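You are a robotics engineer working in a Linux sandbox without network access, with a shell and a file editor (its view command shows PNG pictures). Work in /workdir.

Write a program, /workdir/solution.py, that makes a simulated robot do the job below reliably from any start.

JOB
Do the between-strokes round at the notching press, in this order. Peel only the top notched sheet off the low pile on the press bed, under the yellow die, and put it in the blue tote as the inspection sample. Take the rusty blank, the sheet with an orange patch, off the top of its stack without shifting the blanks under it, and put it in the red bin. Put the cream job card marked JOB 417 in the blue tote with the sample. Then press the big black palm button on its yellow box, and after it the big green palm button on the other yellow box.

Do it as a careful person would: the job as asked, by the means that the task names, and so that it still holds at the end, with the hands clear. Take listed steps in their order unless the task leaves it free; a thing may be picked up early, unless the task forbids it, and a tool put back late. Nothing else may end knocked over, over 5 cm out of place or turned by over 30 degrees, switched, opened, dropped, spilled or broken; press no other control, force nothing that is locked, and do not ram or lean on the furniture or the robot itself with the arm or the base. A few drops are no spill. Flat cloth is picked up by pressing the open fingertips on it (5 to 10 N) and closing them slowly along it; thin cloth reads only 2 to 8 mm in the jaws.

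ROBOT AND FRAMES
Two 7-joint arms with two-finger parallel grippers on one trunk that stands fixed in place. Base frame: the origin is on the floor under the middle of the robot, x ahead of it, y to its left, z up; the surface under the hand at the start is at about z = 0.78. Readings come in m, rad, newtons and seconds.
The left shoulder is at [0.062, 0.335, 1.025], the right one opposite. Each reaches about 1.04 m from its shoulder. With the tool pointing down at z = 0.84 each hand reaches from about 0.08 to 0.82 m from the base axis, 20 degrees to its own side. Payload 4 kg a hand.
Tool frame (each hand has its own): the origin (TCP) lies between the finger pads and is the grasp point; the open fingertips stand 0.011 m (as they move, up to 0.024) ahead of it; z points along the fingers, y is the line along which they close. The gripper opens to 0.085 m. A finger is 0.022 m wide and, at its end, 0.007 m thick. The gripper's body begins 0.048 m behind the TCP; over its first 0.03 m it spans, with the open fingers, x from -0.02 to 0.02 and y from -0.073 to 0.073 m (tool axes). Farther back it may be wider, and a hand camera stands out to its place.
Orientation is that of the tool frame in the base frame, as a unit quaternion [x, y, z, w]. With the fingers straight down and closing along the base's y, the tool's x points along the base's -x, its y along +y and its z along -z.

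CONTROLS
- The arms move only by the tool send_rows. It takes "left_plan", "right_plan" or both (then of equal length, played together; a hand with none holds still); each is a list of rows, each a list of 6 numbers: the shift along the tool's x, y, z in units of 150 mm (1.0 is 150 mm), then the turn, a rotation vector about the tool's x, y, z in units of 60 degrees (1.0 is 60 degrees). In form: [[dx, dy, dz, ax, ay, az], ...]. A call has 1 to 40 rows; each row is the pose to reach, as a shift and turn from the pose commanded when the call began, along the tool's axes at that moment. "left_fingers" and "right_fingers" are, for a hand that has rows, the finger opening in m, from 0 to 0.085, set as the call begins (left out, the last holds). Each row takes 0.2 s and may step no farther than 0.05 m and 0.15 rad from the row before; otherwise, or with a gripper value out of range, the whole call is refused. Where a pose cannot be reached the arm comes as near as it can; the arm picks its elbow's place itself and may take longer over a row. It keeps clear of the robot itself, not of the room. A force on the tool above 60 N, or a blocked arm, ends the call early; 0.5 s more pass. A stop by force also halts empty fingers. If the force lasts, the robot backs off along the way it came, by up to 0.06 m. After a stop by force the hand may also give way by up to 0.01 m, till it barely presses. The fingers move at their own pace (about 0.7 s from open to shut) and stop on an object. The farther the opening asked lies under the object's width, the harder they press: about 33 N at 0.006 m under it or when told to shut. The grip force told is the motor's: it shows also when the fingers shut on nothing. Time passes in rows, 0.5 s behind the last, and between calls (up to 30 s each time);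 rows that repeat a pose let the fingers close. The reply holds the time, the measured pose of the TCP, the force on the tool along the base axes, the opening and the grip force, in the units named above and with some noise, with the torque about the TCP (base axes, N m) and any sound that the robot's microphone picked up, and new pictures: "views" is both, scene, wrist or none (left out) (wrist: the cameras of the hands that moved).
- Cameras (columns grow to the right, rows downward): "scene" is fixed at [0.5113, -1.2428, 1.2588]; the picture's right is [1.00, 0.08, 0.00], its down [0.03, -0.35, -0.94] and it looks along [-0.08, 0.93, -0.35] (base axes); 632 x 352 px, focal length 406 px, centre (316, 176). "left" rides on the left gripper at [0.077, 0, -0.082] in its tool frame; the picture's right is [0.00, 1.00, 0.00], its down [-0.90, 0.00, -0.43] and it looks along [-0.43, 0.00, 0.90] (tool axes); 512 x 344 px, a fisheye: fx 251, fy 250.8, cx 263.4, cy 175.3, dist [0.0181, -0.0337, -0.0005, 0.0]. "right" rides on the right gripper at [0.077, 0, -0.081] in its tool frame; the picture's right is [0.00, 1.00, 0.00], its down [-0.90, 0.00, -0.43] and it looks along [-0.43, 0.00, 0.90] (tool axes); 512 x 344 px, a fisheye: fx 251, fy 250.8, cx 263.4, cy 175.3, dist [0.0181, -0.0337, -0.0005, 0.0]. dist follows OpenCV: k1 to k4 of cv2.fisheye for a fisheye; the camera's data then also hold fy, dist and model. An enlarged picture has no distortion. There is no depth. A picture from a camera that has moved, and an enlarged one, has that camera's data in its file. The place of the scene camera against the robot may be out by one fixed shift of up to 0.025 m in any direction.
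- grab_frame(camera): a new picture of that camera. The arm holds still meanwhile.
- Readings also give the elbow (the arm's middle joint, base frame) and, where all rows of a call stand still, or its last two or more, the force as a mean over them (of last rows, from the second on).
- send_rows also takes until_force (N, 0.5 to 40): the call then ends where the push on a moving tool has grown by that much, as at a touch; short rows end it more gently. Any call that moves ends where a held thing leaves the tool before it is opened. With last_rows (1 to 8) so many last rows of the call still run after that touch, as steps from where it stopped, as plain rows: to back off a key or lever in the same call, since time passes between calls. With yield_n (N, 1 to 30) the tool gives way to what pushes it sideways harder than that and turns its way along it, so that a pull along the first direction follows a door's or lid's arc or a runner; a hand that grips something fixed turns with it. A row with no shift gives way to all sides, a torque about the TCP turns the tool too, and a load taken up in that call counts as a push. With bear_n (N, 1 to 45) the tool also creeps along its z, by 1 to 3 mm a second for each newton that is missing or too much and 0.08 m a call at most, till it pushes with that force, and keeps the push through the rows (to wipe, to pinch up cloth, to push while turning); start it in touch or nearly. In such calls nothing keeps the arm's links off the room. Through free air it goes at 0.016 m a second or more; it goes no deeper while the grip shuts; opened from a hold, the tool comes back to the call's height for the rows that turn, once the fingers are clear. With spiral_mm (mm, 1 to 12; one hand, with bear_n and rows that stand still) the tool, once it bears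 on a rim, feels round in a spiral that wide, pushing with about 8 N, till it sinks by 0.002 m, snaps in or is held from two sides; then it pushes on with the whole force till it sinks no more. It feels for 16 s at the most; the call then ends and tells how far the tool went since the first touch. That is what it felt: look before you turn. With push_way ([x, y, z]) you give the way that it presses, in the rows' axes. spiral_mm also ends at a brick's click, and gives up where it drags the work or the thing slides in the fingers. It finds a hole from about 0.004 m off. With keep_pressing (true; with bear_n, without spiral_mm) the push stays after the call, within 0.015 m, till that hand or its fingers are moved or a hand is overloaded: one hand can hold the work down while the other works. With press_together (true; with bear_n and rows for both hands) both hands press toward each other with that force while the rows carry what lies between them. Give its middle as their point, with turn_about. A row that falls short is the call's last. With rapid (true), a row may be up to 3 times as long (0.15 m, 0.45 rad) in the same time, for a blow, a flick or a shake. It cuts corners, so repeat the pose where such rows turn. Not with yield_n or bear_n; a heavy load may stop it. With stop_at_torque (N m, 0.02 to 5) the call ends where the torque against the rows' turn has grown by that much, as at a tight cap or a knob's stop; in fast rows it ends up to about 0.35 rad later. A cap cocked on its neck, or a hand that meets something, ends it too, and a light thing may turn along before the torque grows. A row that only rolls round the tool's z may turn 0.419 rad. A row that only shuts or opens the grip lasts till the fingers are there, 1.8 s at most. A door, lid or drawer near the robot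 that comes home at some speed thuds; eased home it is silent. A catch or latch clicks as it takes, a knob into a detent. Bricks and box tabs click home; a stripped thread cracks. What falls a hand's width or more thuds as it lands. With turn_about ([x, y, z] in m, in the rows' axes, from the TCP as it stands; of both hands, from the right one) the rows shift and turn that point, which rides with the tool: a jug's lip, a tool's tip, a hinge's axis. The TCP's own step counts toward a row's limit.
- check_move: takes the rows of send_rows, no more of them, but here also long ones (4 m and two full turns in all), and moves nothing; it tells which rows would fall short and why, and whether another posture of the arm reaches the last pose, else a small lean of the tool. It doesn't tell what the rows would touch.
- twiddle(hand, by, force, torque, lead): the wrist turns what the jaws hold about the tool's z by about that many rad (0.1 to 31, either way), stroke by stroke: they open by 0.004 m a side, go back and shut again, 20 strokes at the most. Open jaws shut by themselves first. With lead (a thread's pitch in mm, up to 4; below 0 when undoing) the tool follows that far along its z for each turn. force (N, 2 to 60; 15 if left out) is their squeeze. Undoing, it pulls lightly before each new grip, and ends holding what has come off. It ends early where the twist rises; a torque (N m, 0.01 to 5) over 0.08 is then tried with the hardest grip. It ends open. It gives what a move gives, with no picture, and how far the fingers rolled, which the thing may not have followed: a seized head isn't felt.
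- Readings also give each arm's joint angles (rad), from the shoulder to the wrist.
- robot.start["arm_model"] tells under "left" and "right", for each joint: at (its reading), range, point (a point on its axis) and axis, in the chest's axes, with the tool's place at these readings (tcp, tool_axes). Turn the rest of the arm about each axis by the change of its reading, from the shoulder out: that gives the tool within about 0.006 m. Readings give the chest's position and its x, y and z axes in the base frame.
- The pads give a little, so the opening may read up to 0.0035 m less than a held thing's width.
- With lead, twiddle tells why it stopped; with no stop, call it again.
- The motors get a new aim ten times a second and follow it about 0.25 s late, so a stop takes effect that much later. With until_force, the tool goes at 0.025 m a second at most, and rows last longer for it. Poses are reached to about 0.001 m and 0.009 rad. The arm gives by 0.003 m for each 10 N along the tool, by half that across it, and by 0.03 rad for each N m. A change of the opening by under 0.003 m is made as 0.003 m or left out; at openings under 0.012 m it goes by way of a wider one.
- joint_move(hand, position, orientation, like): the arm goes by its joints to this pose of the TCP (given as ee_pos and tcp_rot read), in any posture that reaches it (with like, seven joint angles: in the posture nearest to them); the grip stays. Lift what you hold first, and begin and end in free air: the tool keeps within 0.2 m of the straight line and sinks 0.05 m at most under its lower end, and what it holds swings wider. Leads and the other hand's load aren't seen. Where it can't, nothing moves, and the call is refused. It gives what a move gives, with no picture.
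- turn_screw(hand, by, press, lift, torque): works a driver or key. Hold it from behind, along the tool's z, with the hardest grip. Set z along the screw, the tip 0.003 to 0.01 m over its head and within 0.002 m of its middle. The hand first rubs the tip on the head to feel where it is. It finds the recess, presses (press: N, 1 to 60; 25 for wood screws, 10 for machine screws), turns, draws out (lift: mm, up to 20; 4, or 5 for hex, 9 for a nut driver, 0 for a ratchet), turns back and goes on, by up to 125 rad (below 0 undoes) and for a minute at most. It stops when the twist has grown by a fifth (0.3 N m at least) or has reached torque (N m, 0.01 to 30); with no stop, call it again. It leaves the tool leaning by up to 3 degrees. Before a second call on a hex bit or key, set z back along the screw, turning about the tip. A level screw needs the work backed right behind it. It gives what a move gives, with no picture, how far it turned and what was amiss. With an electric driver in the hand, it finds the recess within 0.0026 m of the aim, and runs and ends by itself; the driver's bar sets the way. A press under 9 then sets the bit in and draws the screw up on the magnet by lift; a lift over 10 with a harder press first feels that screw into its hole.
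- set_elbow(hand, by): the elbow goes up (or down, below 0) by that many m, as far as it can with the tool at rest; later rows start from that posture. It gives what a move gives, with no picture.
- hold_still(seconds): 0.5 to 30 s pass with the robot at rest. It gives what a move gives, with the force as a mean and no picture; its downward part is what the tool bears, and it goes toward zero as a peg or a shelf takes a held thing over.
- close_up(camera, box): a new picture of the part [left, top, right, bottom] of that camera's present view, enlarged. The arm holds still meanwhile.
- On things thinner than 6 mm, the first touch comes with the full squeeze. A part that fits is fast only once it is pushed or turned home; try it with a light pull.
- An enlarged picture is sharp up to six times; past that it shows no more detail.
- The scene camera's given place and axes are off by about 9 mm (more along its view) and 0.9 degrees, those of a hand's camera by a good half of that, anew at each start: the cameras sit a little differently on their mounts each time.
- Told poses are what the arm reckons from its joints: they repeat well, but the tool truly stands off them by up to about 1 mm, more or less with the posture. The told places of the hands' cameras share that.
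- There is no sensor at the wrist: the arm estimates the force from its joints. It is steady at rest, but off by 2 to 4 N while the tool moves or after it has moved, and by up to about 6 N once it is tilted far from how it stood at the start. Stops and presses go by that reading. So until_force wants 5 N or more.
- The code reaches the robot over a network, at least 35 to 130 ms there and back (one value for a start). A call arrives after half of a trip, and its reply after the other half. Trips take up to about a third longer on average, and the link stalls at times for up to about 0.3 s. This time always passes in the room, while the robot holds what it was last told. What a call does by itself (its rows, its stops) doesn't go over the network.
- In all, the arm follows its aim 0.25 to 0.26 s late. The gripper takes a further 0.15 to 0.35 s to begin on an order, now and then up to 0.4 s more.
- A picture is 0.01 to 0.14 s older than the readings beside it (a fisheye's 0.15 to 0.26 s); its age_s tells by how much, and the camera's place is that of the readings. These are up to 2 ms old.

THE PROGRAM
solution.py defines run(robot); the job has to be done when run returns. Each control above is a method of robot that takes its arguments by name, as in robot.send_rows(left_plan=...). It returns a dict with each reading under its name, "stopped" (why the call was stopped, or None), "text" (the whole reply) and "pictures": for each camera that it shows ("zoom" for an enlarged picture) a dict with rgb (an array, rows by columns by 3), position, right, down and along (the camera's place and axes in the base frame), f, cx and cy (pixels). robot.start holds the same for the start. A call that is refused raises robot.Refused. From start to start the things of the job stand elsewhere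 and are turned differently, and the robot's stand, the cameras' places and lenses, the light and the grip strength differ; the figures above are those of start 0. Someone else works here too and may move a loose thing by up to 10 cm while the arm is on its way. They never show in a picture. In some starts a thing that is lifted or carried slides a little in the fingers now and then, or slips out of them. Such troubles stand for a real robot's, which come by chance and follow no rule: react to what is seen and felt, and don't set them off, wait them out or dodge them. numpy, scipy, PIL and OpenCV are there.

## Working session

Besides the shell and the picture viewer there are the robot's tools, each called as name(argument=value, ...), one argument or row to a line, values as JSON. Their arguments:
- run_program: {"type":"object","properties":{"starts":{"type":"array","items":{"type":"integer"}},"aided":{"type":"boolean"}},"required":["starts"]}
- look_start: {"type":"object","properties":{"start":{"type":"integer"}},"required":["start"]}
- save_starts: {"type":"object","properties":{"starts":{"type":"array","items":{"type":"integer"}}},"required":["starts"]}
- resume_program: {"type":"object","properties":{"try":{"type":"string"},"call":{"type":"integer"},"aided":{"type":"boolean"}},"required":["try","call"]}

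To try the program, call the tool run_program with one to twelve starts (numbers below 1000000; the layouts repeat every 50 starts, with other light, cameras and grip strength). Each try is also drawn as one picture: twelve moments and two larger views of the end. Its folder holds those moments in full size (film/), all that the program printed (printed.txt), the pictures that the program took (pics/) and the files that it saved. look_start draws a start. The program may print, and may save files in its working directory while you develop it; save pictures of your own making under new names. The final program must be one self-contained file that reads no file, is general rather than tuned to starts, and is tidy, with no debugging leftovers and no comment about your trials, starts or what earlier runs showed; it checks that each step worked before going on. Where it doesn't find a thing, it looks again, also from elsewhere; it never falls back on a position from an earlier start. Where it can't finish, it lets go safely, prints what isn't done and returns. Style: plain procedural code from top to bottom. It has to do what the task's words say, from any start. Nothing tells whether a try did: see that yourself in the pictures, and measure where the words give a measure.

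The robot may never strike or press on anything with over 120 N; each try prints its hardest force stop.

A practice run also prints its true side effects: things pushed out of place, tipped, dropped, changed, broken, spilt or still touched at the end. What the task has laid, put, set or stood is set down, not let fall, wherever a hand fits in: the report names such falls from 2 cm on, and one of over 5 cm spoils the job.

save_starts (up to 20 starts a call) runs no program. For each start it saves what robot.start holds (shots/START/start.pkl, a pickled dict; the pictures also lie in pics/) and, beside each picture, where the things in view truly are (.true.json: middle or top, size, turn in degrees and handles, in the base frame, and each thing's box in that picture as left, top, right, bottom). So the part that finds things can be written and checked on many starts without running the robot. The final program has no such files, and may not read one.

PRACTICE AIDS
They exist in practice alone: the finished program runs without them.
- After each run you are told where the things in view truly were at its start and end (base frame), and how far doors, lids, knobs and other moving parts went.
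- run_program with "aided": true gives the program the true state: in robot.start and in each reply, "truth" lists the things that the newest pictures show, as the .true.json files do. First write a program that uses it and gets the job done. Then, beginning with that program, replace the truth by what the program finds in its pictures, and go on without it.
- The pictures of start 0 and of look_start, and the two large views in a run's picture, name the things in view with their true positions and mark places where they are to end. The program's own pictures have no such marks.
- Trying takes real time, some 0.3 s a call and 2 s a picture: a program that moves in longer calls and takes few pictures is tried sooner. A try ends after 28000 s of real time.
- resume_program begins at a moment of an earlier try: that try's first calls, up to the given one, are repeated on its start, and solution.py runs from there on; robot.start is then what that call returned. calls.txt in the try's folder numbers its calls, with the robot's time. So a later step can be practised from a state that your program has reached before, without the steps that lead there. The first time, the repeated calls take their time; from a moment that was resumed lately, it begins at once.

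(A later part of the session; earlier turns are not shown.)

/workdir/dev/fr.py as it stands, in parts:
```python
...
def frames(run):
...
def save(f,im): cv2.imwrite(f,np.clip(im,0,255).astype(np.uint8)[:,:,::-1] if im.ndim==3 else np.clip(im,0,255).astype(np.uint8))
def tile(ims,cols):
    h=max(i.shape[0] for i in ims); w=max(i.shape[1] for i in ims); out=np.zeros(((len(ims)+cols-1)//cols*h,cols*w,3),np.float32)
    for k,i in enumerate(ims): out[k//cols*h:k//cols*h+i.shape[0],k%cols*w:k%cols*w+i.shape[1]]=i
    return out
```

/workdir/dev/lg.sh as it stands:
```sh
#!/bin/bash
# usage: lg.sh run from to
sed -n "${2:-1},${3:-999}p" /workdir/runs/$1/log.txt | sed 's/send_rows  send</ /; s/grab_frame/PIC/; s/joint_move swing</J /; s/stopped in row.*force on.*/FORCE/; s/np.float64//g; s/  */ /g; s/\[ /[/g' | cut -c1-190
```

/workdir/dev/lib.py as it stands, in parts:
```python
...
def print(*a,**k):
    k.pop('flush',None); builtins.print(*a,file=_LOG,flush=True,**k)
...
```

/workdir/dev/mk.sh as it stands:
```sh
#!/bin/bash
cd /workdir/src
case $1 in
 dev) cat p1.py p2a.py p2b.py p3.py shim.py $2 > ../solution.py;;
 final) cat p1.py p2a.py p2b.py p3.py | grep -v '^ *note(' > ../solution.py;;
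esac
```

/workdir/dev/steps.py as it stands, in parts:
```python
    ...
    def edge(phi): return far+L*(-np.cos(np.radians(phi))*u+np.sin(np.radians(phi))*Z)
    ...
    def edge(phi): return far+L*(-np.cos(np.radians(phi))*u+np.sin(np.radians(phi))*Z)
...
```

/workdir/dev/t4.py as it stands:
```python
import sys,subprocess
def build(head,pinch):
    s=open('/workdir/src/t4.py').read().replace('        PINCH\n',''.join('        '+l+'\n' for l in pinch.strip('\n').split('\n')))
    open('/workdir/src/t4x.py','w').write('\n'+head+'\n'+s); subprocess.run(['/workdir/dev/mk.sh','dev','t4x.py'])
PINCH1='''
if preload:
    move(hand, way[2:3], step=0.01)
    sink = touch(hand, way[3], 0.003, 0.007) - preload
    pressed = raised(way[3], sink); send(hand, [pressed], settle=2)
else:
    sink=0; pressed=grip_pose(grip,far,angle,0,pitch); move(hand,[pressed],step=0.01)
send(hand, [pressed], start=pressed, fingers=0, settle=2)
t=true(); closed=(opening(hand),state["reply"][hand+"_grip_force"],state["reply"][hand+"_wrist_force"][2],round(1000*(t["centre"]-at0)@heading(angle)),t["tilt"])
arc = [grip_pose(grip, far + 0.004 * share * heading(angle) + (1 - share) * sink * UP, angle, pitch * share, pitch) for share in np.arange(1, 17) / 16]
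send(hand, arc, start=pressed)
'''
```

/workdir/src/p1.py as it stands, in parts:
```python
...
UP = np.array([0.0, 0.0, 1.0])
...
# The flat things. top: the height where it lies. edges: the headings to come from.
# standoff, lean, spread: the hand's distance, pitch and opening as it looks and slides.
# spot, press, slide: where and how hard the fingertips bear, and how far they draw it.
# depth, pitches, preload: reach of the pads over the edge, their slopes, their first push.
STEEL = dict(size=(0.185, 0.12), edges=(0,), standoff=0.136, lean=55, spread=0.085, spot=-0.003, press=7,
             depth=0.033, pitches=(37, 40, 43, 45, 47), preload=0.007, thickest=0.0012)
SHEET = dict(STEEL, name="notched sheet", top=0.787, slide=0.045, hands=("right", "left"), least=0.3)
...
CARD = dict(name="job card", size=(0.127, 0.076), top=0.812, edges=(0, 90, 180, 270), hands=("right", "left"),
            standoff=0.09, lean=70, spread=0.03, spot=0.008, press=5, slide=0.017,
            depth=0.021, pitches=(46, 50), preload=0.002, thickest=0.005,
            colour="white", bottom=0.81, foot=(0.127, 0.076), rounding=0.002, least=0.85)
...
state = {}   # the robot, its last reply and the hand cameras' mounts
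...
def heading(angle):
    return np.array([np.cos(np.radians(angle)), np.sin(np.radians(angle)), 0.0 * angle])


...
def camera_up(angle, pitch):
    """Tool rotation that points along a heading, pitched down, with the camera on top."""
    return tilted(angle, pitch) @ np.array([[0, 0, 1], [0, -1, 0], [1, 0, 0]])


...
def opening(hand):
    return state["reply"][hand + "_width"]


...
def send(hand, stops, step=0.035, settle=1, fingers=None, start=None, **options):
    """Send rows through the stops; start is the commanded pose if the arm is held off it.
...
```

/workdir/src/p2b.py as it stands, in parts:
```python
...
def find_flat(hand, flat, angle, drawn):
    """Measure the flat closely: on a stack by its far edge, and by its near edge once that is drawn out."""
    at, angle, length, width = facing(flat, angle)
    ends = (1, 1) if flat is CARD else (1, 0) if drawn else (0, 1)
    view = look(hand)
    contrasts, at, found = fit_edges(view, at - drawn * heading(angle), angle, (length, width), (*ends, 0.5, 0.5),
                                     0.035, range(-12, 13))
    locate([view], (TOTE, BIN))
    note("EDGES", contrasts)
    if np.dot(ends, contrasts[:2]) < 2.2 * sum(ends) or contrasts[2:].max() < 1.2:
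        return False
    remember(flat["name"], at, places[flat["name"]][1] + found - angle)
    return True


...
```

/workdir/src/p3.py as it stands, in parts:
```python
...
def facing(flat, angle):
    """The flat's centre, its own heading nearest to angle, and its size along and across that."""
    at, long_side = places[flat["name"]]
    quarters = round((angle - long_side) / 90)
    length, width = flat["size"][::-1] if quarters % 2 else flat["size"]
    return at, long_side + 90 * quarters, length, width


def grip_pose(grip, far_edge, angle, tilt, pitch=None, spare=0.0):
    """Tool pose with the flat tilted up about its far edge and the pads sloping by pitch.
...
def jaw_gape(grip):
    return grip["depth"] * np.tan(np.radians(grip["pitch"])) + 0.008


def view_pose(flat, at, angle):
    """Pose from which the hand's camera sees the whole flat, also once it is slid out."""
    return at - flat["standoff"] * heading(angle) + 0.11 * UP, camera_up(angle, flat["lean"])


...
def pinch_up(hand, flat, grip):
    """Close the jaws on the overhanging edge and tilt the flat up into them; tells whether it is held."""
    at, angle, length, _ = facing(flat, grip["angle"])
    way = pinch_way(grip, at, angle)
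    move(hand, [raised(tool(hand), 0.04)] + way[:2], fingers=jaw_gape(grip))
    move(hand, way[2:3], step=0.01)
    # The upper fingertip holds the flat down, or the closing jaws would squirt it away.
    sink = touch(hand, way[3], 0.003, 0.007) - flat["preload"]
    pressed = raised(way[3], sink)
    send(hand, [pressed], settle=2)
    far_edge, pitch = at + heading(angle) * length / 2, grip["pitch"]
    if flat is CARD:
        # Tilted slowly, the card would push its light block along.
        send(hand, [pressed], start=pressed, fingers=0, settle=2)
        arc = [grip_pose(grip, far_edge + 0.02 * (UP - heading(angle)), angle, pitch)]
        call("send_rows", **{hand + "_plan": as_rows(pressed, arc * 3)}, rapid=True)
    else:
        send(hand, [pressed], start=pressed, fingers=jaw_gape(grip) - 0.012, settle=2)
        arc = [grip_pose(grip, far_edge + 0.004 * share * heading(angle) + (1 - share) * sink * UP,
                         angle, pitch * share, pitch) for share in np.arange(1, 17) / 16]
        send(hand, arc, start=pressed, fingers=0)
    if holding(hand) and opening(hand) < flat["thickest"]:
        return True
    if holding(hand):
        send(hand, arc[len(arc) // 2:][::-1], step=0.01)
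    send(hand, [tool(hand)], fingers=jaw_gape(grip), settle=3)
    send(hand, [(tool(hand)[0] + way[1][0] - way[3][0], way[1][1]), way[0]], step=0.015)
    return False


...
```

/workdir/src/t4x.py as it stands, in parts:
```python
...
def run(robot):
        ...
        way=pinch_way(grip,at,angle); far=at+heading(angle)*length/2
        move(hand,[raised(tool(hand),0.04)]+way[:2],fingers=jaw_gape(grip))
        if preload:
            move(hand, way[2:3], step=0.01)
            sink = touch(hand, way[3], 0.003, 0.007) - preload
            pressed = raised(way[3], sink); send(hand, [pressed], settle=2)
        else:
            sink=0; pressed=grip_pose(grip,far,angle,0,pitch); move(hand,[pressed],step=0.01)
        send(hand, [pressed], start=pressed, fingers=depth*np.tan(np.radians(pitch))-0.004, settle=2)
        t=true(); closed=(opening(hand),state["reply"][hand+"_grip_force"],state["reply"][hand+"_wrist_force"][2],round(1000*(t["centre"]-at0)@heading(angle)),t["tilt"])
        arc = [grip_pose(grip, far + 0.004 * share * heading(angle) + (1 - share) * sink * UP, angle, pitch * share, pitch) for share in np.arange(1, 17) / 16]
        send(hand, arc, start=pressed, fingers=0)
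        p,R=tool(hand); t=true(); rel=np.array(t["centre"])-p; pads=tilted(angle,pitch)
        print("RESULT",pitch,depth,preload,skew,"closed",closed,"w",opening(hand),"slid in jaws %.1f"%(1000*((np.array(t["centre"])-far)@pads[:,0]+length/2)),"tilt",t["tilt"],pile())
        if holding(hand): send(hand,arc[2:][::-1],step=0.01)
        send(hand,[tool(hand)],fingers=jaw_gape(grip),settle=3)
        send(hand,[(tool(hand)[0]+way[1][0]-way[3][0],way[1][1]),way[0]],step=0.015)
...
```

```bash
cd /workdir; dev/lg.sh 040_start209 | grep -B16 -A3 "left the tool" | grep -v -E "^(QUAL| ERR|EDGES)" | cut -c1-150; echo; dev/lg.sh 040_start205 | tail -22 | cut -c1-150
```

```text
 62 141.4 r PIC look<find_flat<draw_out [0.6884 -0.235 0.8977] F [-1. 1.7 -0.9] w 0.0852 0.0 
 TRUE notched sheet [0.775, -0.213, 0.787] -77.0 tilt 0
 63 146.6 r move<pinch_up [0.6946 -0.2334 0.8198] F [-0.7 0.5 -1.7] w 0.0328 0.1 
 64 148.3 r move<pinch_up [0.7278 -0.2252 0.7933] F [-1. -0.3 -0.8] w 0.0328 0.0 
 65 150.3 r touch<pinch_up [0.7285 -0.2254 0.7872] F [-1.9 1. -0.9] w 0.0328 0.6 the force on the tool change
 66 151.4 r pinch_up<take [0.7291 -0.2258 0.7853] F [-0.4 2.1 8.1] w 0.0336 3.7 
 67 153.2 r pinch_up<take [0.7315 -0.2258 0.7902] F [-2.7 0.7 10.3] w 0.0228 16.6 
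 68 157.2 r pinch_up<take [0.75 -0.2199 0.8523] F [-1.8 0.7 -2.2] w 0.0008 9.2 
 HELD notched sheet [-0.002 0. 0.05 ]
 69 158.5 r move<transfer [0.7009 -0.2322 0.9027] F [0. 0.2 -3.8] w 0.0008 8.7 
 HELD notched sheet [-0.001 0. 0.05 ]
 70 161.7 r move<rise [0.55 -0.2328 1.1299] F [-0.4 0.5 -4. ] w 0.0008 8.4 
 HELD notched sheet [-0.001 0.001 0.05 ]
PUT 3 70 True [1.95, 2.85, 3.05, 3.18, 3.66, 3.86, 6.05, 6.08]
 71 166.2 r joint_move joints_to<travel<hover [0.3693 -0.5563 1.1686] F [-0.1 -0.3 -0.8] w 0.0 25.0 [-0.3 0. 0.4 1.5 -0.1 1.5 -1.1] the held thing lef
TROUBLE the right arm was stopped on its way (stopped (right hand): the held thing left the tool; the commanded pose is now the measured one)
 73 167.3 r PIC look<transfer [0.3701 -0.5559 1.1683] F [0. 0.4 -2.4] w 0.0 24.8 
 TRUE notched sheet [0.313, -0.593, 0.784] -108.0 tilt 0
IN BOX 0.9522522522522523
--
139 296.0 r send_rows pinch_up<take<transfer [0.3552 -0.2133 0.8892] F [1.6 -1.2 -1.9] w 0.0024 25.1 
 HELD job card [0. -0.001 0.04 ]
140 297.2 r move<transfer [0.3555 -0.2128 0.9393] F [0.2 -1.8 -3.6] w 0.0024 24.9 
 HELD job card [-0. -0. 0.039]
141 300.1 r move<rise [0.3549 -0.2127 1.1297] F [2.5 -0.3 -1.7] w 0.0024 24.9 
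 HELD job card [-0.001 -0. 0.046]
PUT 0 66 True [2.23, 2.53, 2.62, 2.7, 2.85, 2.91, 3.14, 3.3, 3.45, 3.68, 3.74, 3.75, 3.8, 4.04, 4.44, 4.59]
142 305.6 r joint_move joints_to<travel<hover [0.343 -0.5226 1.17 ] F [1.6 -0.5 -2.5] w 0.0016 24.5 [-0.7 0.1 0. 1.4 -0.2 1.7 0.4] 
 HELD job card [-0.001 -0.002 0.056]
144 306.7 r PIC look<hover<transfer [0.3431 -0.5223 1.1699] F [1.6 -0.5 -2.5] w 0.0016 24.3 
 HELD job card [-0.001 -0.002 0.056]
 TRUE job card [0.346, -0.511, 1.115] 163.0 tilt 76
145 308.9 r move<hover [0.3403 -0.5207 1.0071] F [-0.9 0.4 -2.1] w 0.0 24.9 the held thing left the tool
TROUBLE the right hand did not arrive (stopped in row 6 (right hand): the held thing left the tool; the commanded pose is now the measured one)
146 310.6 r move<rise [0.3407 -0.5207 1.1297] F [0.5 0.2 -1.1] w 0.0 25.0 
148 311.7 r PIC look<transfer [0.3407 -0.5208 1.1296] F [0.3 0.3 -1. ] w 0.0 24.8 
 TRUE job card [0.361, -0.481, 0.786] 166.0 tilt 179

 HELD rusty blank [-0.035 0. 0.05 ]
PUT 3 70 True [1.91, 2.11, 3.12, 3.21, 3.31, 3.41, 4.26, 4.46]
109 233.2 l joint_move joints_to<travel<hover [0.4044 0.0631 1.1708] F [0.5 0.1 2. ] w 0.0008 4.9 [0.7 0.2 -0.1 1.3 0.1 1.6 0.8] 
 HELD rusty blank [-0.028 -0. 0.059]
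111 234.3 l PIC look<hover<transfer [0.4048 0.0634 1.1704] F [0.1 -0.3 1. ] w 0.0008 5.2 
 HELD rusty blank [-0.027 0. 0.06 ]
 TRUE rusty blank [0.415, 0.09, 1.111] -94.0 tilt 81
QUALITY red bin 0.682442718409363
 ERR red bin [1.3 -0. ] -0.5
112 236.0 l move<hover [0.409 0.0642 1.0427] F [1.1 -0.1 -0.4] w 0.0008 5.2 
 HELD rusty blank [-0.024 0. 0.062]
113 236.9 l move<hover [0.4085 0.0619 1.044 ] F [1.2 0.6 -0.5] w 0.0008 4.8 
 HELD rusty blank [-0.024 0.001 0.062]
115 238.0 l PIC look<hover<transfer [0.4085 0.062 1.0439] F [1.2 0.6 -0.5] w 0.0008 5.0 
 HELD rusty blank [-0.024 -0. 0.063]
 TRUE rusty blank [0.42, 0.086, 0.982] -95.0 tilt 81
116 240.5 l move<set_down [0.4244 0.0619 0.9106] F [-0.6 0.7 1. ] w 0.0008 19.9 the held thing left the tool
 HELD rusty blank [-0.031 -0.001 0.044]
TROUBLE the left hand did not arrive (stopped in row 10 (left hand): the held thing left the tool; the commanded pose is now the measured one)
FAILED the left hand did not arrive (stopped in row 10 (left hand): the held thing left the tool; the commanded pose is now the measured one)
117 242.8 l move<rise [0.4242 0.0621 1.1301] F [0.5 0.4 -1.5] w 0.0008 19.4 
 HELD rusty blank [-0.03 0. 0.044]
```

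```bash
cd /workdir; cat > dev/held.sh <<'EOF'
#!/bin/bash
# grip force and slide in the jaws along each carry
for d in "$@"; do for r in /workdir/runs/$d*; do echo "== $(basename $r)"; awk '/ w 0\.[0-9]+ /{for(i=1;i<=NF;i++) if($i=="w"){w=$(i+1);g=$(i+2)}; t=$2; l=($0~/left the tool/)} /HELD/{n=$2; s=$0; sub(/.*\[/,"",s); sub(/\]/,"",s); split(s,a," "); if(n!=p){printf "%s%s:", (p?"\n":""), n; p=n; t0=t; lg=-9; lz=9}; if((g-lg)^2>4 || (a[3]-lz)^2>0.000006 || l){printf " %.0fs[%sN %d,%d%s]", t-t0,g,a[1]*1000,a[3]*1000,(l?" LEFT":""); lg=g; lz=a[3]}} END{print ""}' $r/log.txt; done; done
EOF
chmod +x dev/held.sh; dev/held.sh 040 035_start20 025_start102
```

```text
== 040_start188
notched: 0s[11.9N 0,59] 1s[11.9N 0,63] 5s[11.6N 0,69]
rusty: 0s[15.7N 38,48]
== 040_start191
notched: 0s[34.5N -29,55]
rusty: 0s[16.3N -36,48]
job: 0s[35.8N -9,41] 14s[36.3N -11,49]
== 040_start204
notched: 0s[8.1N 2,48]
rusty: 0s[8.1N -39,47] 10s[7.3N -36,50] 13s[7.2N -34,53] 20s[7.7N -38,49]
job: 0s[17.8N -1,67]
== 040_start205
notched: 0s[9.7N 0,49]
rusty: 0s[4.8N -37,46] 4s[5.2N -35,50] 8s[4.9N -28,59] 11s[5.2N -24,62] 16s[19.9N -31,44 LEFT]
== 040_start206
notched: 0s[16.7N 1,51]
rusty: 0s[17.9N 37,49]
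job: 0s[26.3N 0,67]
== 040_start207
notched: 0s[11.2N -2,49]
rusty: 0s[11.4N 38,47]
job: 0s[19.8N 0,42]
== 040_start209
notched: 0s[9.2N -2,50]
rusty: 0s[23.4N -37,51] 16s[23.4N -35,54] 19s[23.7N -37,51]
job: 0s[25.1N 0,40] 4s[24.9N -1,46] 10s[24.5N -1,56]
== 040_start210
notched: 0s[15.3N 0,55]
rusty: 0s[16.2N -37,49]
job: 0s[28.5N 1,67]
== 035_start200
notched: 0s[24.7N 0,54]
rusty: 0s[24.3N 28,52]
job: 0s[25.9N 1,65]
== 035_start201
notched: 0s[25.1N 2,53]
rusty: 0s[25.3N -28,52]
job: 0s[27.3N -1,68]
== 035_start203
notched: 0s[37.7N -2,55]
rusty: 0s[37.3N -28,51]
job: 0s[38.8N 1,41]
== 025_start102
notched: 0s[36.6N 0,51] 8s[36.7N 0,58]
rusty: 0s[36.3N -28,49]
```

```bash
cd /workdir; dev/lg.sh 040_start188 | awk '/GRIP/{n++} n>=3' | grep -v -E "^(QUAL| ERR (blue|red))" | head -48 | cut -c1-150; for r in runs/03[45]* runs/040*; do grep -h "touch<" $r/log.txt | awk '{k=$5; sub(/.*touch</,"",k); if(k==p && $1==n+1) c[k]++; t[k]++; p=k; n=$1} END{for(k in t) printf "%s %d/%d  ", k,c[k],t[k]; print ""}'; done | sort | uniq -c
```

```text
GRIP {'angle': (90.22846152160494), 'length': 0.127, 'width': 0.076, 'depth': 0.021, 'pitch': 50, 'roll': -1, 'skew': 0, 'offset': 0.0, 'hand': 'right
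181 381.6 l joint_move joints_to<travel<use_only [0.2503 0.6599 1.1799] F [-0.2 -1. 2.4] w 0.0161 0.1 [-0.6 0. 0.5 1.4 -0. 1.5 0. ] 
182 385.4 r joint_move joints_to<travel<approach [0.2999 -0.0137 1.1299] F [-0.4 1.7 -0.1] w 0.0161 0.1 [0.4 -0. -0.5 1.6 -0. 1.2 0.6] 
184 386.5 r PIC look<approach<take [0.2998 -0.0137 1.13 ] F [-0.3 1.9 0.2] w 0.0161 0.1 
185 389.1 r move<approach [0.2996 -0.0134 0.9217] F [-0.8 1.2 0.5] w 0.03 0.2 
187 390.1 r PIC look<find_flat<approach [0.2996 -0.0133 0.9219] F [-0.9 1.2 0.5] w 0.03 0.0 
EDGES [5.6108 5.7093 4.8947 5.7523]
 ERR job card [-1. -1.1] 0.2
188 392.4 r move<slide_by [0.2994 0.0849 0.8477] F [-0.3 1.2 0.4] w 0.03 0.1 
189 394.5 r touch<slide_by [0.299 0.0852 0.838 ] F [-0.8 1.3 1. ] w 0.03 0.1 the force on the tool change
190 395.7 r slide_by<draw_out [0.2993 0.0854 0.8378] F [-1.4 1. 4.7] w 0.03 0.6 
191 398.0 r slide_by<draw_out [0.2994 0.0661 0.8379] F [-1. 1.7 4.6] w 0.03 0.5 
192 398.9 r slide_by<draw_out [0.2994 0.065 0.8604] F [-0.4 0.3 -0.7] w 0.03 0.1 
193 400.5 r move<draw_out [0.2987 -0.0154 0.9221] F [-0.2 -0.3 0.5] w 0.03 0.0 
195 401.5 r PIC look<find_flat<draw_out [0.2988 -0.0151 0.9221] F [-0.1 -0.2 0.5] w 0.03 0.1 
 TRUE job card [0.3, 0.057, 0.811] -90.0 tilt 0
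EDGES [0.0357 5.8393 4.6617 5.7092]
 ERR job card [-0.7 7.4] 0.2
196 403.8 r move<slide_by [0.2996 0.0746 0.8475] F [-0.1 1.9 1.5] w 0.03 0.0 
197 405.9 r touch<slide_by [0.2999 0.0749 0.8382] F [0.2 0.8 1.7] w 0.03 0.1 the force on the tool change
198 407.1 r slide_by<draw_out [0.2996 0.0746 0.8379] F [0.1 0.2 6.1] w 0.03 0.0 
199 408.7 r slide_by<draw_out [0.2998 0.0656 0.8378] F [0.1 1.9 5. ] w 0.03 0.4 
200 409.6 r slide_by<draw_out [0.2994 0.0647 0.8612] F [-0.4 2.1 -0.7] w 0.03 0.0 
201 411.2 r move<draw_out [0.3 -0.0147 0.9219] F [0.3 0.3 0. ] w 0.03 0.1 
203 412.2 r PIC look<find_flat<draw_out [0.3 -0.0147 0.9216] F [0.2 0.8 0. ] w 0.03 0.1 
 TRUE job card [0.3, 0.048, 0.811] -90.0 tilt 0
EDGES [-0.0496 5.9742 4.4951 5.5457]
 ERR job card [-1.4 16.6] 0.2
204 414.6 r move<slide_by [0.299 0.0748 0.8484] F [-0.7 0.8 1.5] w 0.03 0.1 
205 416.6 r touch<slide_by [0.2991 0.0749 0.8381] F [-0.6 0.9 2.6] w 0.03 0.0 the force on the tool change
206 417.8 r slide_by<draw_out [0.299 0.0752 0.8379] F [0.2 1.8 5.6] w 0.03 0.3 
207 419.3 r slide_by<draw_out [0.2993 0.0659 0.8378] F [-0.5 2. 4.8] w 0.03 0.3 
208 420.3 r slide_by<draw_out [0.299 0.065 0.8616] F [0.4 0.3 1.1] w 0.03 0.1 
209 421.6 r move<draw_out [0.2992 -0.0152 0.9215] F [-1.1 2.1 0.6] w 0.03 0.1 
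211 422.6 r PIC look<find_flat<draw_out [0.2991 -0.0149 0.9213] F [-1.1 2. 0.6] w 0.03 0.1 
 TRUE job card [0.299, 0.038, 0.811] -91.0 tilt 0
EDGES [-0.0441 5.8282 4.9586 4.5408]
 ERR job card [-0.7 26.4] 0.2
212 424.9 r move<slide_by [0.2987 0.0746 0.8486] F [-0.8 2. 0.3] w 0.03 0.1 
213 427.2 r touch<slide_by [0.2994 0.0748 0.8382] F [-0.3 0.9 2.1] w 0.03 0.4 the force on the tool change
214 428.4 r slide_by<draw_out [0.2996 0.0749 0.838 ] F [-0.9 0.8 5.3] w 0.03 0.1 
215 429.9 r slide_by<draw_out [0.2997 0.0662 0.8379] F [-0.8 2.4 4.8] w 0.03 0.5 
216 430.9 r slide_by<draw_out [0.2986 0.0649 0.861 ] F [0.4 1. 0.8] w 0.03 0.1 
217 432.2 r move<draw_out [0.2989 -0.015 0.9218] F [0.3 2.1 1.5] w 0.03 0.1 
219 433.3 r PIC look<find_flat<draw_out [0.299 -0.0148 0.9215] F [0.3 2.1 1.5] w 0.03 0.0 
 TRUE job card [0.3, 0.029, 0.811] -91.0 tilt 0
EDGES [0.7561 5.969 3.7923 4.577 ]
 ERR job card [-1.5 35.5] 1.2
      2 
      1 pinch_up 0/1  slide_by 0/2  
      1 pinch_up 0/1  slide_by 0/4  
      1 pinch_up 0/2  set_down 0/1  slide_by 0/2  
      1 pinch_up 0/3  set_down 0/1  slide_by 0/4  
      1 pinch_up 0/3  set_down 0/2  slide_by 0/13  
      3 pinch_up 0/3  set_down 0/3  slide_by 0/3  
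      3 pinch_up 0/3  set_down 0/3  slide_by 0/4  
      2 pinch_up 0/3  set_down 0/3  slide_by 0/5  
      1 pinch_up 0/3  set_down 0/3  slide_by 0/7  
      1 pinch_up 0/4  set_down 0/3  slide_by 0/4  
```

```bash
cd /workdir; cat > /tmp/j.py <<'EOF'
exec(open('/workdir/dev/fr.py').read())
F=[f for f in frames('040_start188') if 'find_flat' in f['who']][-7:]
save('/tmp/m.png',tile([cv2.imread(f['file'])[:,:,::-1].astype(np.float32) for f in F[:3]],3))
EOF
python3 /tmp/j.py
```

```text
(no output)
```

View /tmp/m.png

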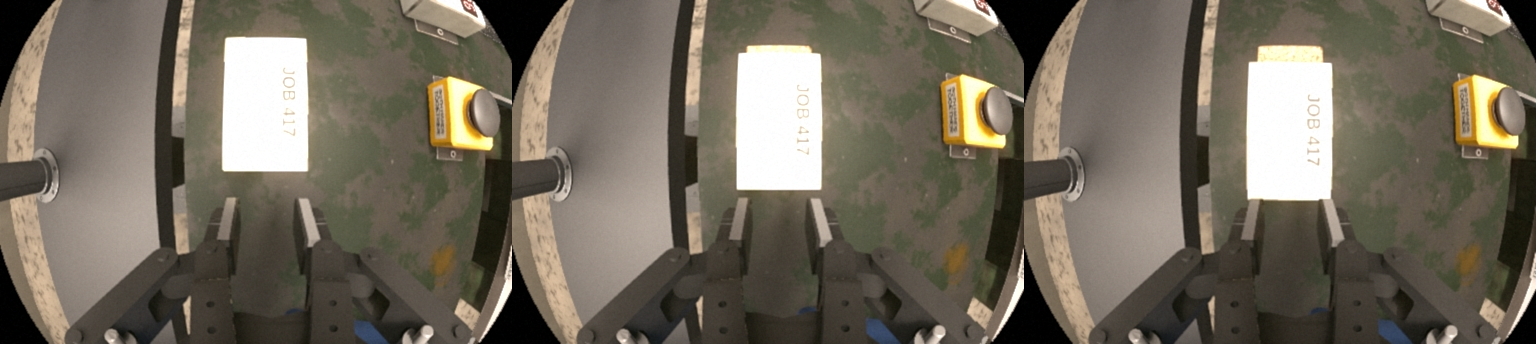

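```bash
cd /workdir; python3 - <<'EOF'
p='src/p1.py'; s=open(p).read()
s=s.replace("standoff=0.136,","standoff=0.076,").replace("standoff=0.09,","standoff=0.047,")
s=s.replace("# standoff, lean, spread: the hand's distance, pitch and opening as it looks and slides.","# standoff, lean, spread: the hand's distance from the edge, pitch and opening as it looks and slides.")
open(p,'w').write(s)
p='src/p3.py'; s=open(p).read()
s=s.replace('''    return at - flat["standoff"] * heading(angle) + 0.11 * UP, camera_up(angle, flat["lean"])''','''    back = facing(flat, angle)[2] / 2 + flat["standoff"]
    return at - back * heading(angle) + 0.11 * UP, camera_up(angle, flat["lean"])''')
open(p,'w').write(s)
p='src/p2b.py'; s=open(p).read()
s=s.replace('''    """Measure the flat closely: on a stack by its far edge, and by its near edge once that is drawn out."""''','''    """Measure the flat closely: by its near edge where that stands out over the support, else by its far edge."""''')
s=s.replace('''    ends = (1, 1) if flat is CARD else (1, 0) if drawn else (0, 1)''','''    ends = (1, 0) if drawn or flat is CARD else (0, 1)''')
s=s.replace("< 2.2 * sum(ends) or","< 2.2 or")
open(p,'w').write(s)
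exec(open('/workdir/dev/t4.py').read())
P=PINCH1.replace('send(hand, [pressed], start=pressed, fingers=0, settle=2)','send(hand, [pressed], start=pressed, fingers=depth*np.tan(np.radians(pitch))-0.004, settle=2)').replace('send(hand, arc, start=pressed)','''send(hand, arc, start=pressed, fingers=0 if offset==0 else 0.001)
g=[state["reply"][hand+"_grip_force"]]
for _ in range(2): send(hand,[arc[-1]],fingers=0,settle=2); g.append((state["reply"][hand+"_grip_force"],opening(hand)))
print("FORCE",g)''')
build('FLAT=SHEET;HAND="right";HOME=(0.819,-0.103,0.787);VARIANTS=[(39,0.033,0.007,0,0),(39,0.033,0.007,0,0.001)]',P)
EOF
```

```text
(no output)
```

resume_program(
  try="035_start188",
  call=86,
  aided=true,
)

```text
start 188: the program ran to its end; ended at 252 s after 41 calls; force stops 0; side effects: none; picture: runs/041_start188/film.png
truly, at the start (base frame, m): notched sheet middle [0.819, -0.103, 0.787], turned -77.0 degrees; dispatch tote middle [0.367, -0.309, 0.84], turned 71.0 degrees; rusty blank middle [0.702, 0.334, 0.88], turned -90.0 degrees; reject bin middle [0.285, 0.346, 0.842], turned 178.0 degrees; job card middle [0.3, 0.076, 0.811], turned -90.0 degrees; black palm button middle [0.535, 0.08, 0.849], slid to -0.0 (shut 0.0, open 0.006); green palm button middle [0.535, -0.3, 0.849], slid to -0.0 (shut 0.0, open 0.006); counter reset button middle [0.515, 0.255, 0.852], slid to -0.0 (shut 0.0, open 0.005); sanding block middle [0.3, 0.076, 0.795], turned -90.0 degrees; mode selector middle [0.53, 0.35, 0.854], turned to 0.0 degrees (shut 0.0, open 60.0)
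truly, at the end (base frame, m): notched sheet middle [0.784, -0.112, 0.787], turned -75.0 degrees; dispatch tote middle [0.367, -0.309, 0.84], turned 71.0 degrees; rusty blank middle [0.702, 0.334, 0.88], turned -90.0 degrees; reject bin middle [0.285, 0.346, 0.842], turned 178.0 degrees; job card middle [0.3, 0.076, 0.811], turned -90.0 degrees; black palm button middle [0.535, 0.08, 0.849], slid to -0.0 (shut 0.0, open 0.006); notched sheet middle [0.813, -0.096, 0.783], turned -82.0 degrees; notched sheet middle [0.811, -0.094, 0.782], turned -83.0 degrees; notched sheet middle [0.816, -0.097, 0.785], turned -81.0 degrees; notched sheet middle [0.818, -0.1, 0.786], turned -78.0 degrees; steel blank middle [0.967, -0.106, 0.915], turned -90.0 degrees; shank nut middle [0.939, -0.149, 1.039], turned to 0.0 degrees (shut 0.0, open 360.0); stripper plate middle [0.982, -0.105, 0.932], slid to -0.0 (shut 0.0, open 0.014); steel offcut middle [0.927, -0.306, 0.788], turned -90.0 degrees; short clamp nut middle [0.969, -0.282, 0.936], turned to 0.0 degrees (shut 0.0, open 360.0); mobile phone middle [0.956, -0.295, 0.801], turned -81.0 degrees
truly, parts that move: black palm button slides from 0 (shut) to 6 (open) mm: -0 at the start, -0 to -0 on the way, -0 at the end; green palm button slides from 0 (shut) to 6 (open) mm: -0 at the start, -0 to -0 on the way, -0 at the end; counter reset button slides from 0 (shut) to 5 (open) mm: -0 at the start, -0 to -0 on the way, -0 at the end; mode selector turns from 0 (shut) to 60 (open) degrees: 0 at the start, 0 to 0 on the way, 0 at the end; shank nut turns from 0 (shut) to 360 (open) degrees: 0 at the start, 0 to 0 on the way, 0 at the end; stripper plate slides from 0 (shut) to 14 (open) mm: -0 at the start, -0 to -0 on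 the way, -0 at the end; short clamp nut turns from 0 (shut) to 360 (open) degrees: 0 at the start, 0 to 0 on the way, 0 at the end; short strap clamp slides from 0 (shut) to 26 (open) mm: 0 at the start, 0 to 0 on the way, 0 at the end
FORCE [30.8, (25.0, 0.0019), (23.5, 0.0012)]
RESULT 39 0.033 0.007 0 closed (0.0204, 21.5, 8.4, 3, 3) w 0.0012 slid in jaws 7.5 tilt 37 [[0.816, -0.101], [0.814, -0.098]]
FORCE [11.7, (11.7, 0.0007), (11.3, 0.0007)]
RESULT 39 0.033 0.007 0 closed (0.0245, 17.2, 13.3, 0, 0) w 0.0007 slid in jaws 3.1 tilt 39 [[0.816, -0.101], [0.814, -0.098]]
```

```bash
cd /workdir; python3 - <<'EOF'
p='src/p3.py'; s=open(p).read()
s=s.replace('''    send(hand, [pressed], settle=2)
    far_edge''','''    send(hand, [pressed], settle=2)
    send(hand, [pressed], start=pressed, fingers=0, settle=2)
    far_edge''')
s=s.replace('''        send(hand, [pressed], start=pressed, fingers=0, settle=2)
        arc = [grip_pose(grip, far_edge + 0.02''','''        arc = [grip_pose(grip, far_edge + 0.02''')
s=s.replace('''        send(hand, [pressed], start=pressed, fingers=jaw_gape(grip) - 0.012, settle=2)
''','')
s=s.replace("send(hand, arc, start=pressed, fingers=0)","send(hand, arc, start=pressed)")
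open(p,'w').write(s)
exec(open('/workdir/dev/t4.py').read())
build('FLAT=SHEET;HAND="right";HOME=(0.819,-0.103,0.787);VARIANTS=[(45,0.033,0.010,55,-0.05),(47,0.033,0.010,55,-0.03),(47,0.033,0.013,55,-0.03),(43,0.033,0.010,60,-0.055),(45,0.033,0.007,55,-0.05)]',PINCH1)
EOF
grep -n "def pinch_up" -A28 src/p3.py | head -30
```

```text
160:def pinch_up(hand, flat, grip):
161-    """Close the jaws on the overhanging edge and tilt the flat up into them; tells whether it is held."""
162-    at, angle, length, _ = facing(flat, grip["angle"])
163-    way = pinch_way(grip, at, angle)
164-    move(hand, [raised(tool(hand), 0.04)] + way[:2], fingers=jaw_gape(grip))
165-    move(hand, way[2:3], step=0.01)
166-    # The upper fingertip holds the flat down, or the closing jaws would squirt it away.
167-    sink = touch(hand, way[3], 0.003, 0.007) - flat["preload"]
168-    pressed = raised(way[3], sink)
169-    send(hand, [pressed], settle=2)
170-    send(hand, [pressed], start=pressed, fingers=0, settle=2)
171-    far_edge, pitch = at + heading(angle) * length / 2, grip["pitch"]
172-    if flat is CARD:
173-        # Tilted slowly, the card would push its light block along.
174-        arc = [grip_pose(grip, far_edge + 0.02 * (UP - heading(angle)), angle, pitch)]
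175-        call("send_rows", **{hand + "_plan": as_rows(pressed, arc * 3)}, rapid=True)
176-    else:
177-        arc = [grip_pose(grip, far_edge + 0.004 * share * heading(angle) + (1 - share) * sink * UP,
178-                         angle, pitch * share, pitch) for share in np.arange(1, 17) / 16]
179-        send(hand, arc, start=pressed)
180-    if holding(hand) and opening(hand) < flat["thickest"]:
181-        return True
182-    if holding(hand):
183-        send(hand, arc[len(arc) // 2:][::-1], step=0.01)
184-    send(hand, [tool(hand)], fingers=jaw_gape(grip), settle=3)
185-    send(hand, [(tool(hand)[0] + way[1][0] - way[3][0], way[1][1]), way[0]], step=0.015)
186-    return False
187-
188-
```

resume_program(
  try="035_start191",
  call=70,
  aided=true,
)

```text
start 191: the program ran to its end; ended at 368 s after 111 calls; force stops 0; side effects: none; picture: runs/042_start191/film.png
truly, at the start (base frame, m): notched sheet middle [0.819, -0.103, 0.787], turned -77.0 degrees; dispatch tote middle [0.461, -0.138, 0.84], turned 180.0 degrees; rusty blank middle [0.702, 0.334, 0.88], turned -90.0 degrees; reject bin middle [0.353, 0.472, 0.842], turned 90.0 degrees; job card middle [0.3, 0.054, 0.811], turned -90.0 degrees; black palm button middle [0.535, 0.08, 0.849], slid to -0.0 (shut 0.0, open 0.006); green palm button middle [0.535, -0.3, 0.849], slid to -0.0 (shut 0.0, open 0.006); counter reset button middle [0.515, 0.255, 0.852], slid to -0.0 (shut 0.0, open 0.005); mode selector middle [0.53, 0.35, 0.854], turned to 0.0 degrees (shut 0.0, open 60.0); stop button middle [0.52, 0.415, 0.852], slid to -0.0 (shut 0.0, open 0.005); start button middle [0.52, 0.465, 0.852], slid to -0.0 (shut 0.0, open 0.005); mains isolator middle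 [0.43, -0.78, 0.863], turned to 90.0 degrees (shut 0.0, open 90.0); sanding block middle [0.3, 0.054, 0.795], turned -90.0 degrees; emergency stop knob middle [0.535, 0.53, 0.869], slid to 0.0 (shut 0.0, open 0.008); steel blank middle [0.702, 0.334, 0.879], turned -91.0 degrees; steel blank middle [0.702, 0.334, 0.879], turned -91.0 degrees
truly, at the end (base frame, m): notched sheet middle [0.799, -0.103, 0.787], turned -61.0 degrees; dispatch tote middle [0.461, -0.138, 0.84], turned 180.0 degrees; rusty blank middle [0.702, 0.334, 0.88], turned -90.0 degrees; reject bin middle [0.353, 0.472, 0.842], turned 90.0 degrees; black palm button middle [0.535, 0.08, 0.849], slid to -0.0 (shut 0.0, open 0.006); green palm button middle [0.535, -0.3, 0.849], slid to -0.0 (shut 0.0, open 0.006); notched sheet middle [0.811, -0.095, 0.781], turned -80.0 degrees; notched sheet middle [0.814, -0.095, 0.783], turned -78.0 degrees; notched sheet middle [0.812, -0.094, 0.78], turned -81.0 degrees; notched sheet middle [0.815, -0.092, 0.782], turned -81.0 degrees; notched sheet middle [0.817, -0.092, 0.783], turned -79.0 degrees; notched sheet middle [0.818, -0.095, 0.784], turned -77.0 degrees; notched sheet middle [0.82, -0.092, 0.785], turned -77.0 degrees; notched sheet middle [0.823, -0.094, 0.786], turned -74.0 degrees; steel blank middle [0.967, -0.106, 0.915], turned -90.0 degrees; shank nut middle [0.939, -0.149, 1.039], turned to 0.0 degrees (shut 0.0, open 360.0)
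truly, parts that move: black palm button slides from 0 (shut) to 6 (open) mm: -0 at the start, -0 to -0 on the way, -0 at the end; green palm button slides from 0 (shut) to 6 (open) mm: -0 at the start, -0 to -0 on the way, -0 at the end; counter reset button slides from 0 (shut) to 5 (open) mm: -0 at the start, -0 to -0 on the way, -0 at the end; mode selector turns from 0 (shut) to 60 (open) degrees: 0 at the start, 0 to 0 on the way, 0 at the end; stop button slides from 0 (shut) to 5 (open) mm: -0 at the start, -0 to -0 on the way, -0 at the end; start button slides from 0 (shut) to 5 (open) mm: -0 at the start, -0 to -0 on the way, -0 at the end; mains isolator turns from 0 (shut) to 90 (open) degrees: 90 at the start, 90 to 90 on the way, 90 at the end; emergency stop knob slides from 0 (shut) to 8 (open) mm: 0 at the start, 0 to 0 on the way, 0 at the end
RESULT 45 0.033 0.01 55 closed (0.0262, 41.3, 15.0, 2, 1) w 0.0 slid in jaws 44.7 tilt 0 [[0.817, -0.1], [0.815, -0.097]]
RESULT 47 0.033 0.01 55 closed (0.0276, 41.8, 15.7, 2, 1) w 0.0007 slid in jaws 1.5 tilt 47 [[0.815, -0.099], [0.813, -0.096]]
RESULT 47 0.033 0.013 55 closed (0.0276, 41.7, 16.5, 3, 0) w 0.0007 slid in jaws 5.4 tilt 46 [[0.818, -0.097], [0.816, -0.095]]
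RESULT 43 0.033 0.01 60 closed (0.0241, 41.5, 16.4, 1, 1) w 0.0007 slid in jaws 2.1 tilt 43 [[0.819, -0.096], [0.816, -0.094]]
RESULT 45 0.033 0.007 55 closed (0.0245, 42.0, 12.9, 3, 3) w 0.0 slid in jaws 35.7 tilt 0 [[0.823, -0.094], [0.82, -0.092]]
```

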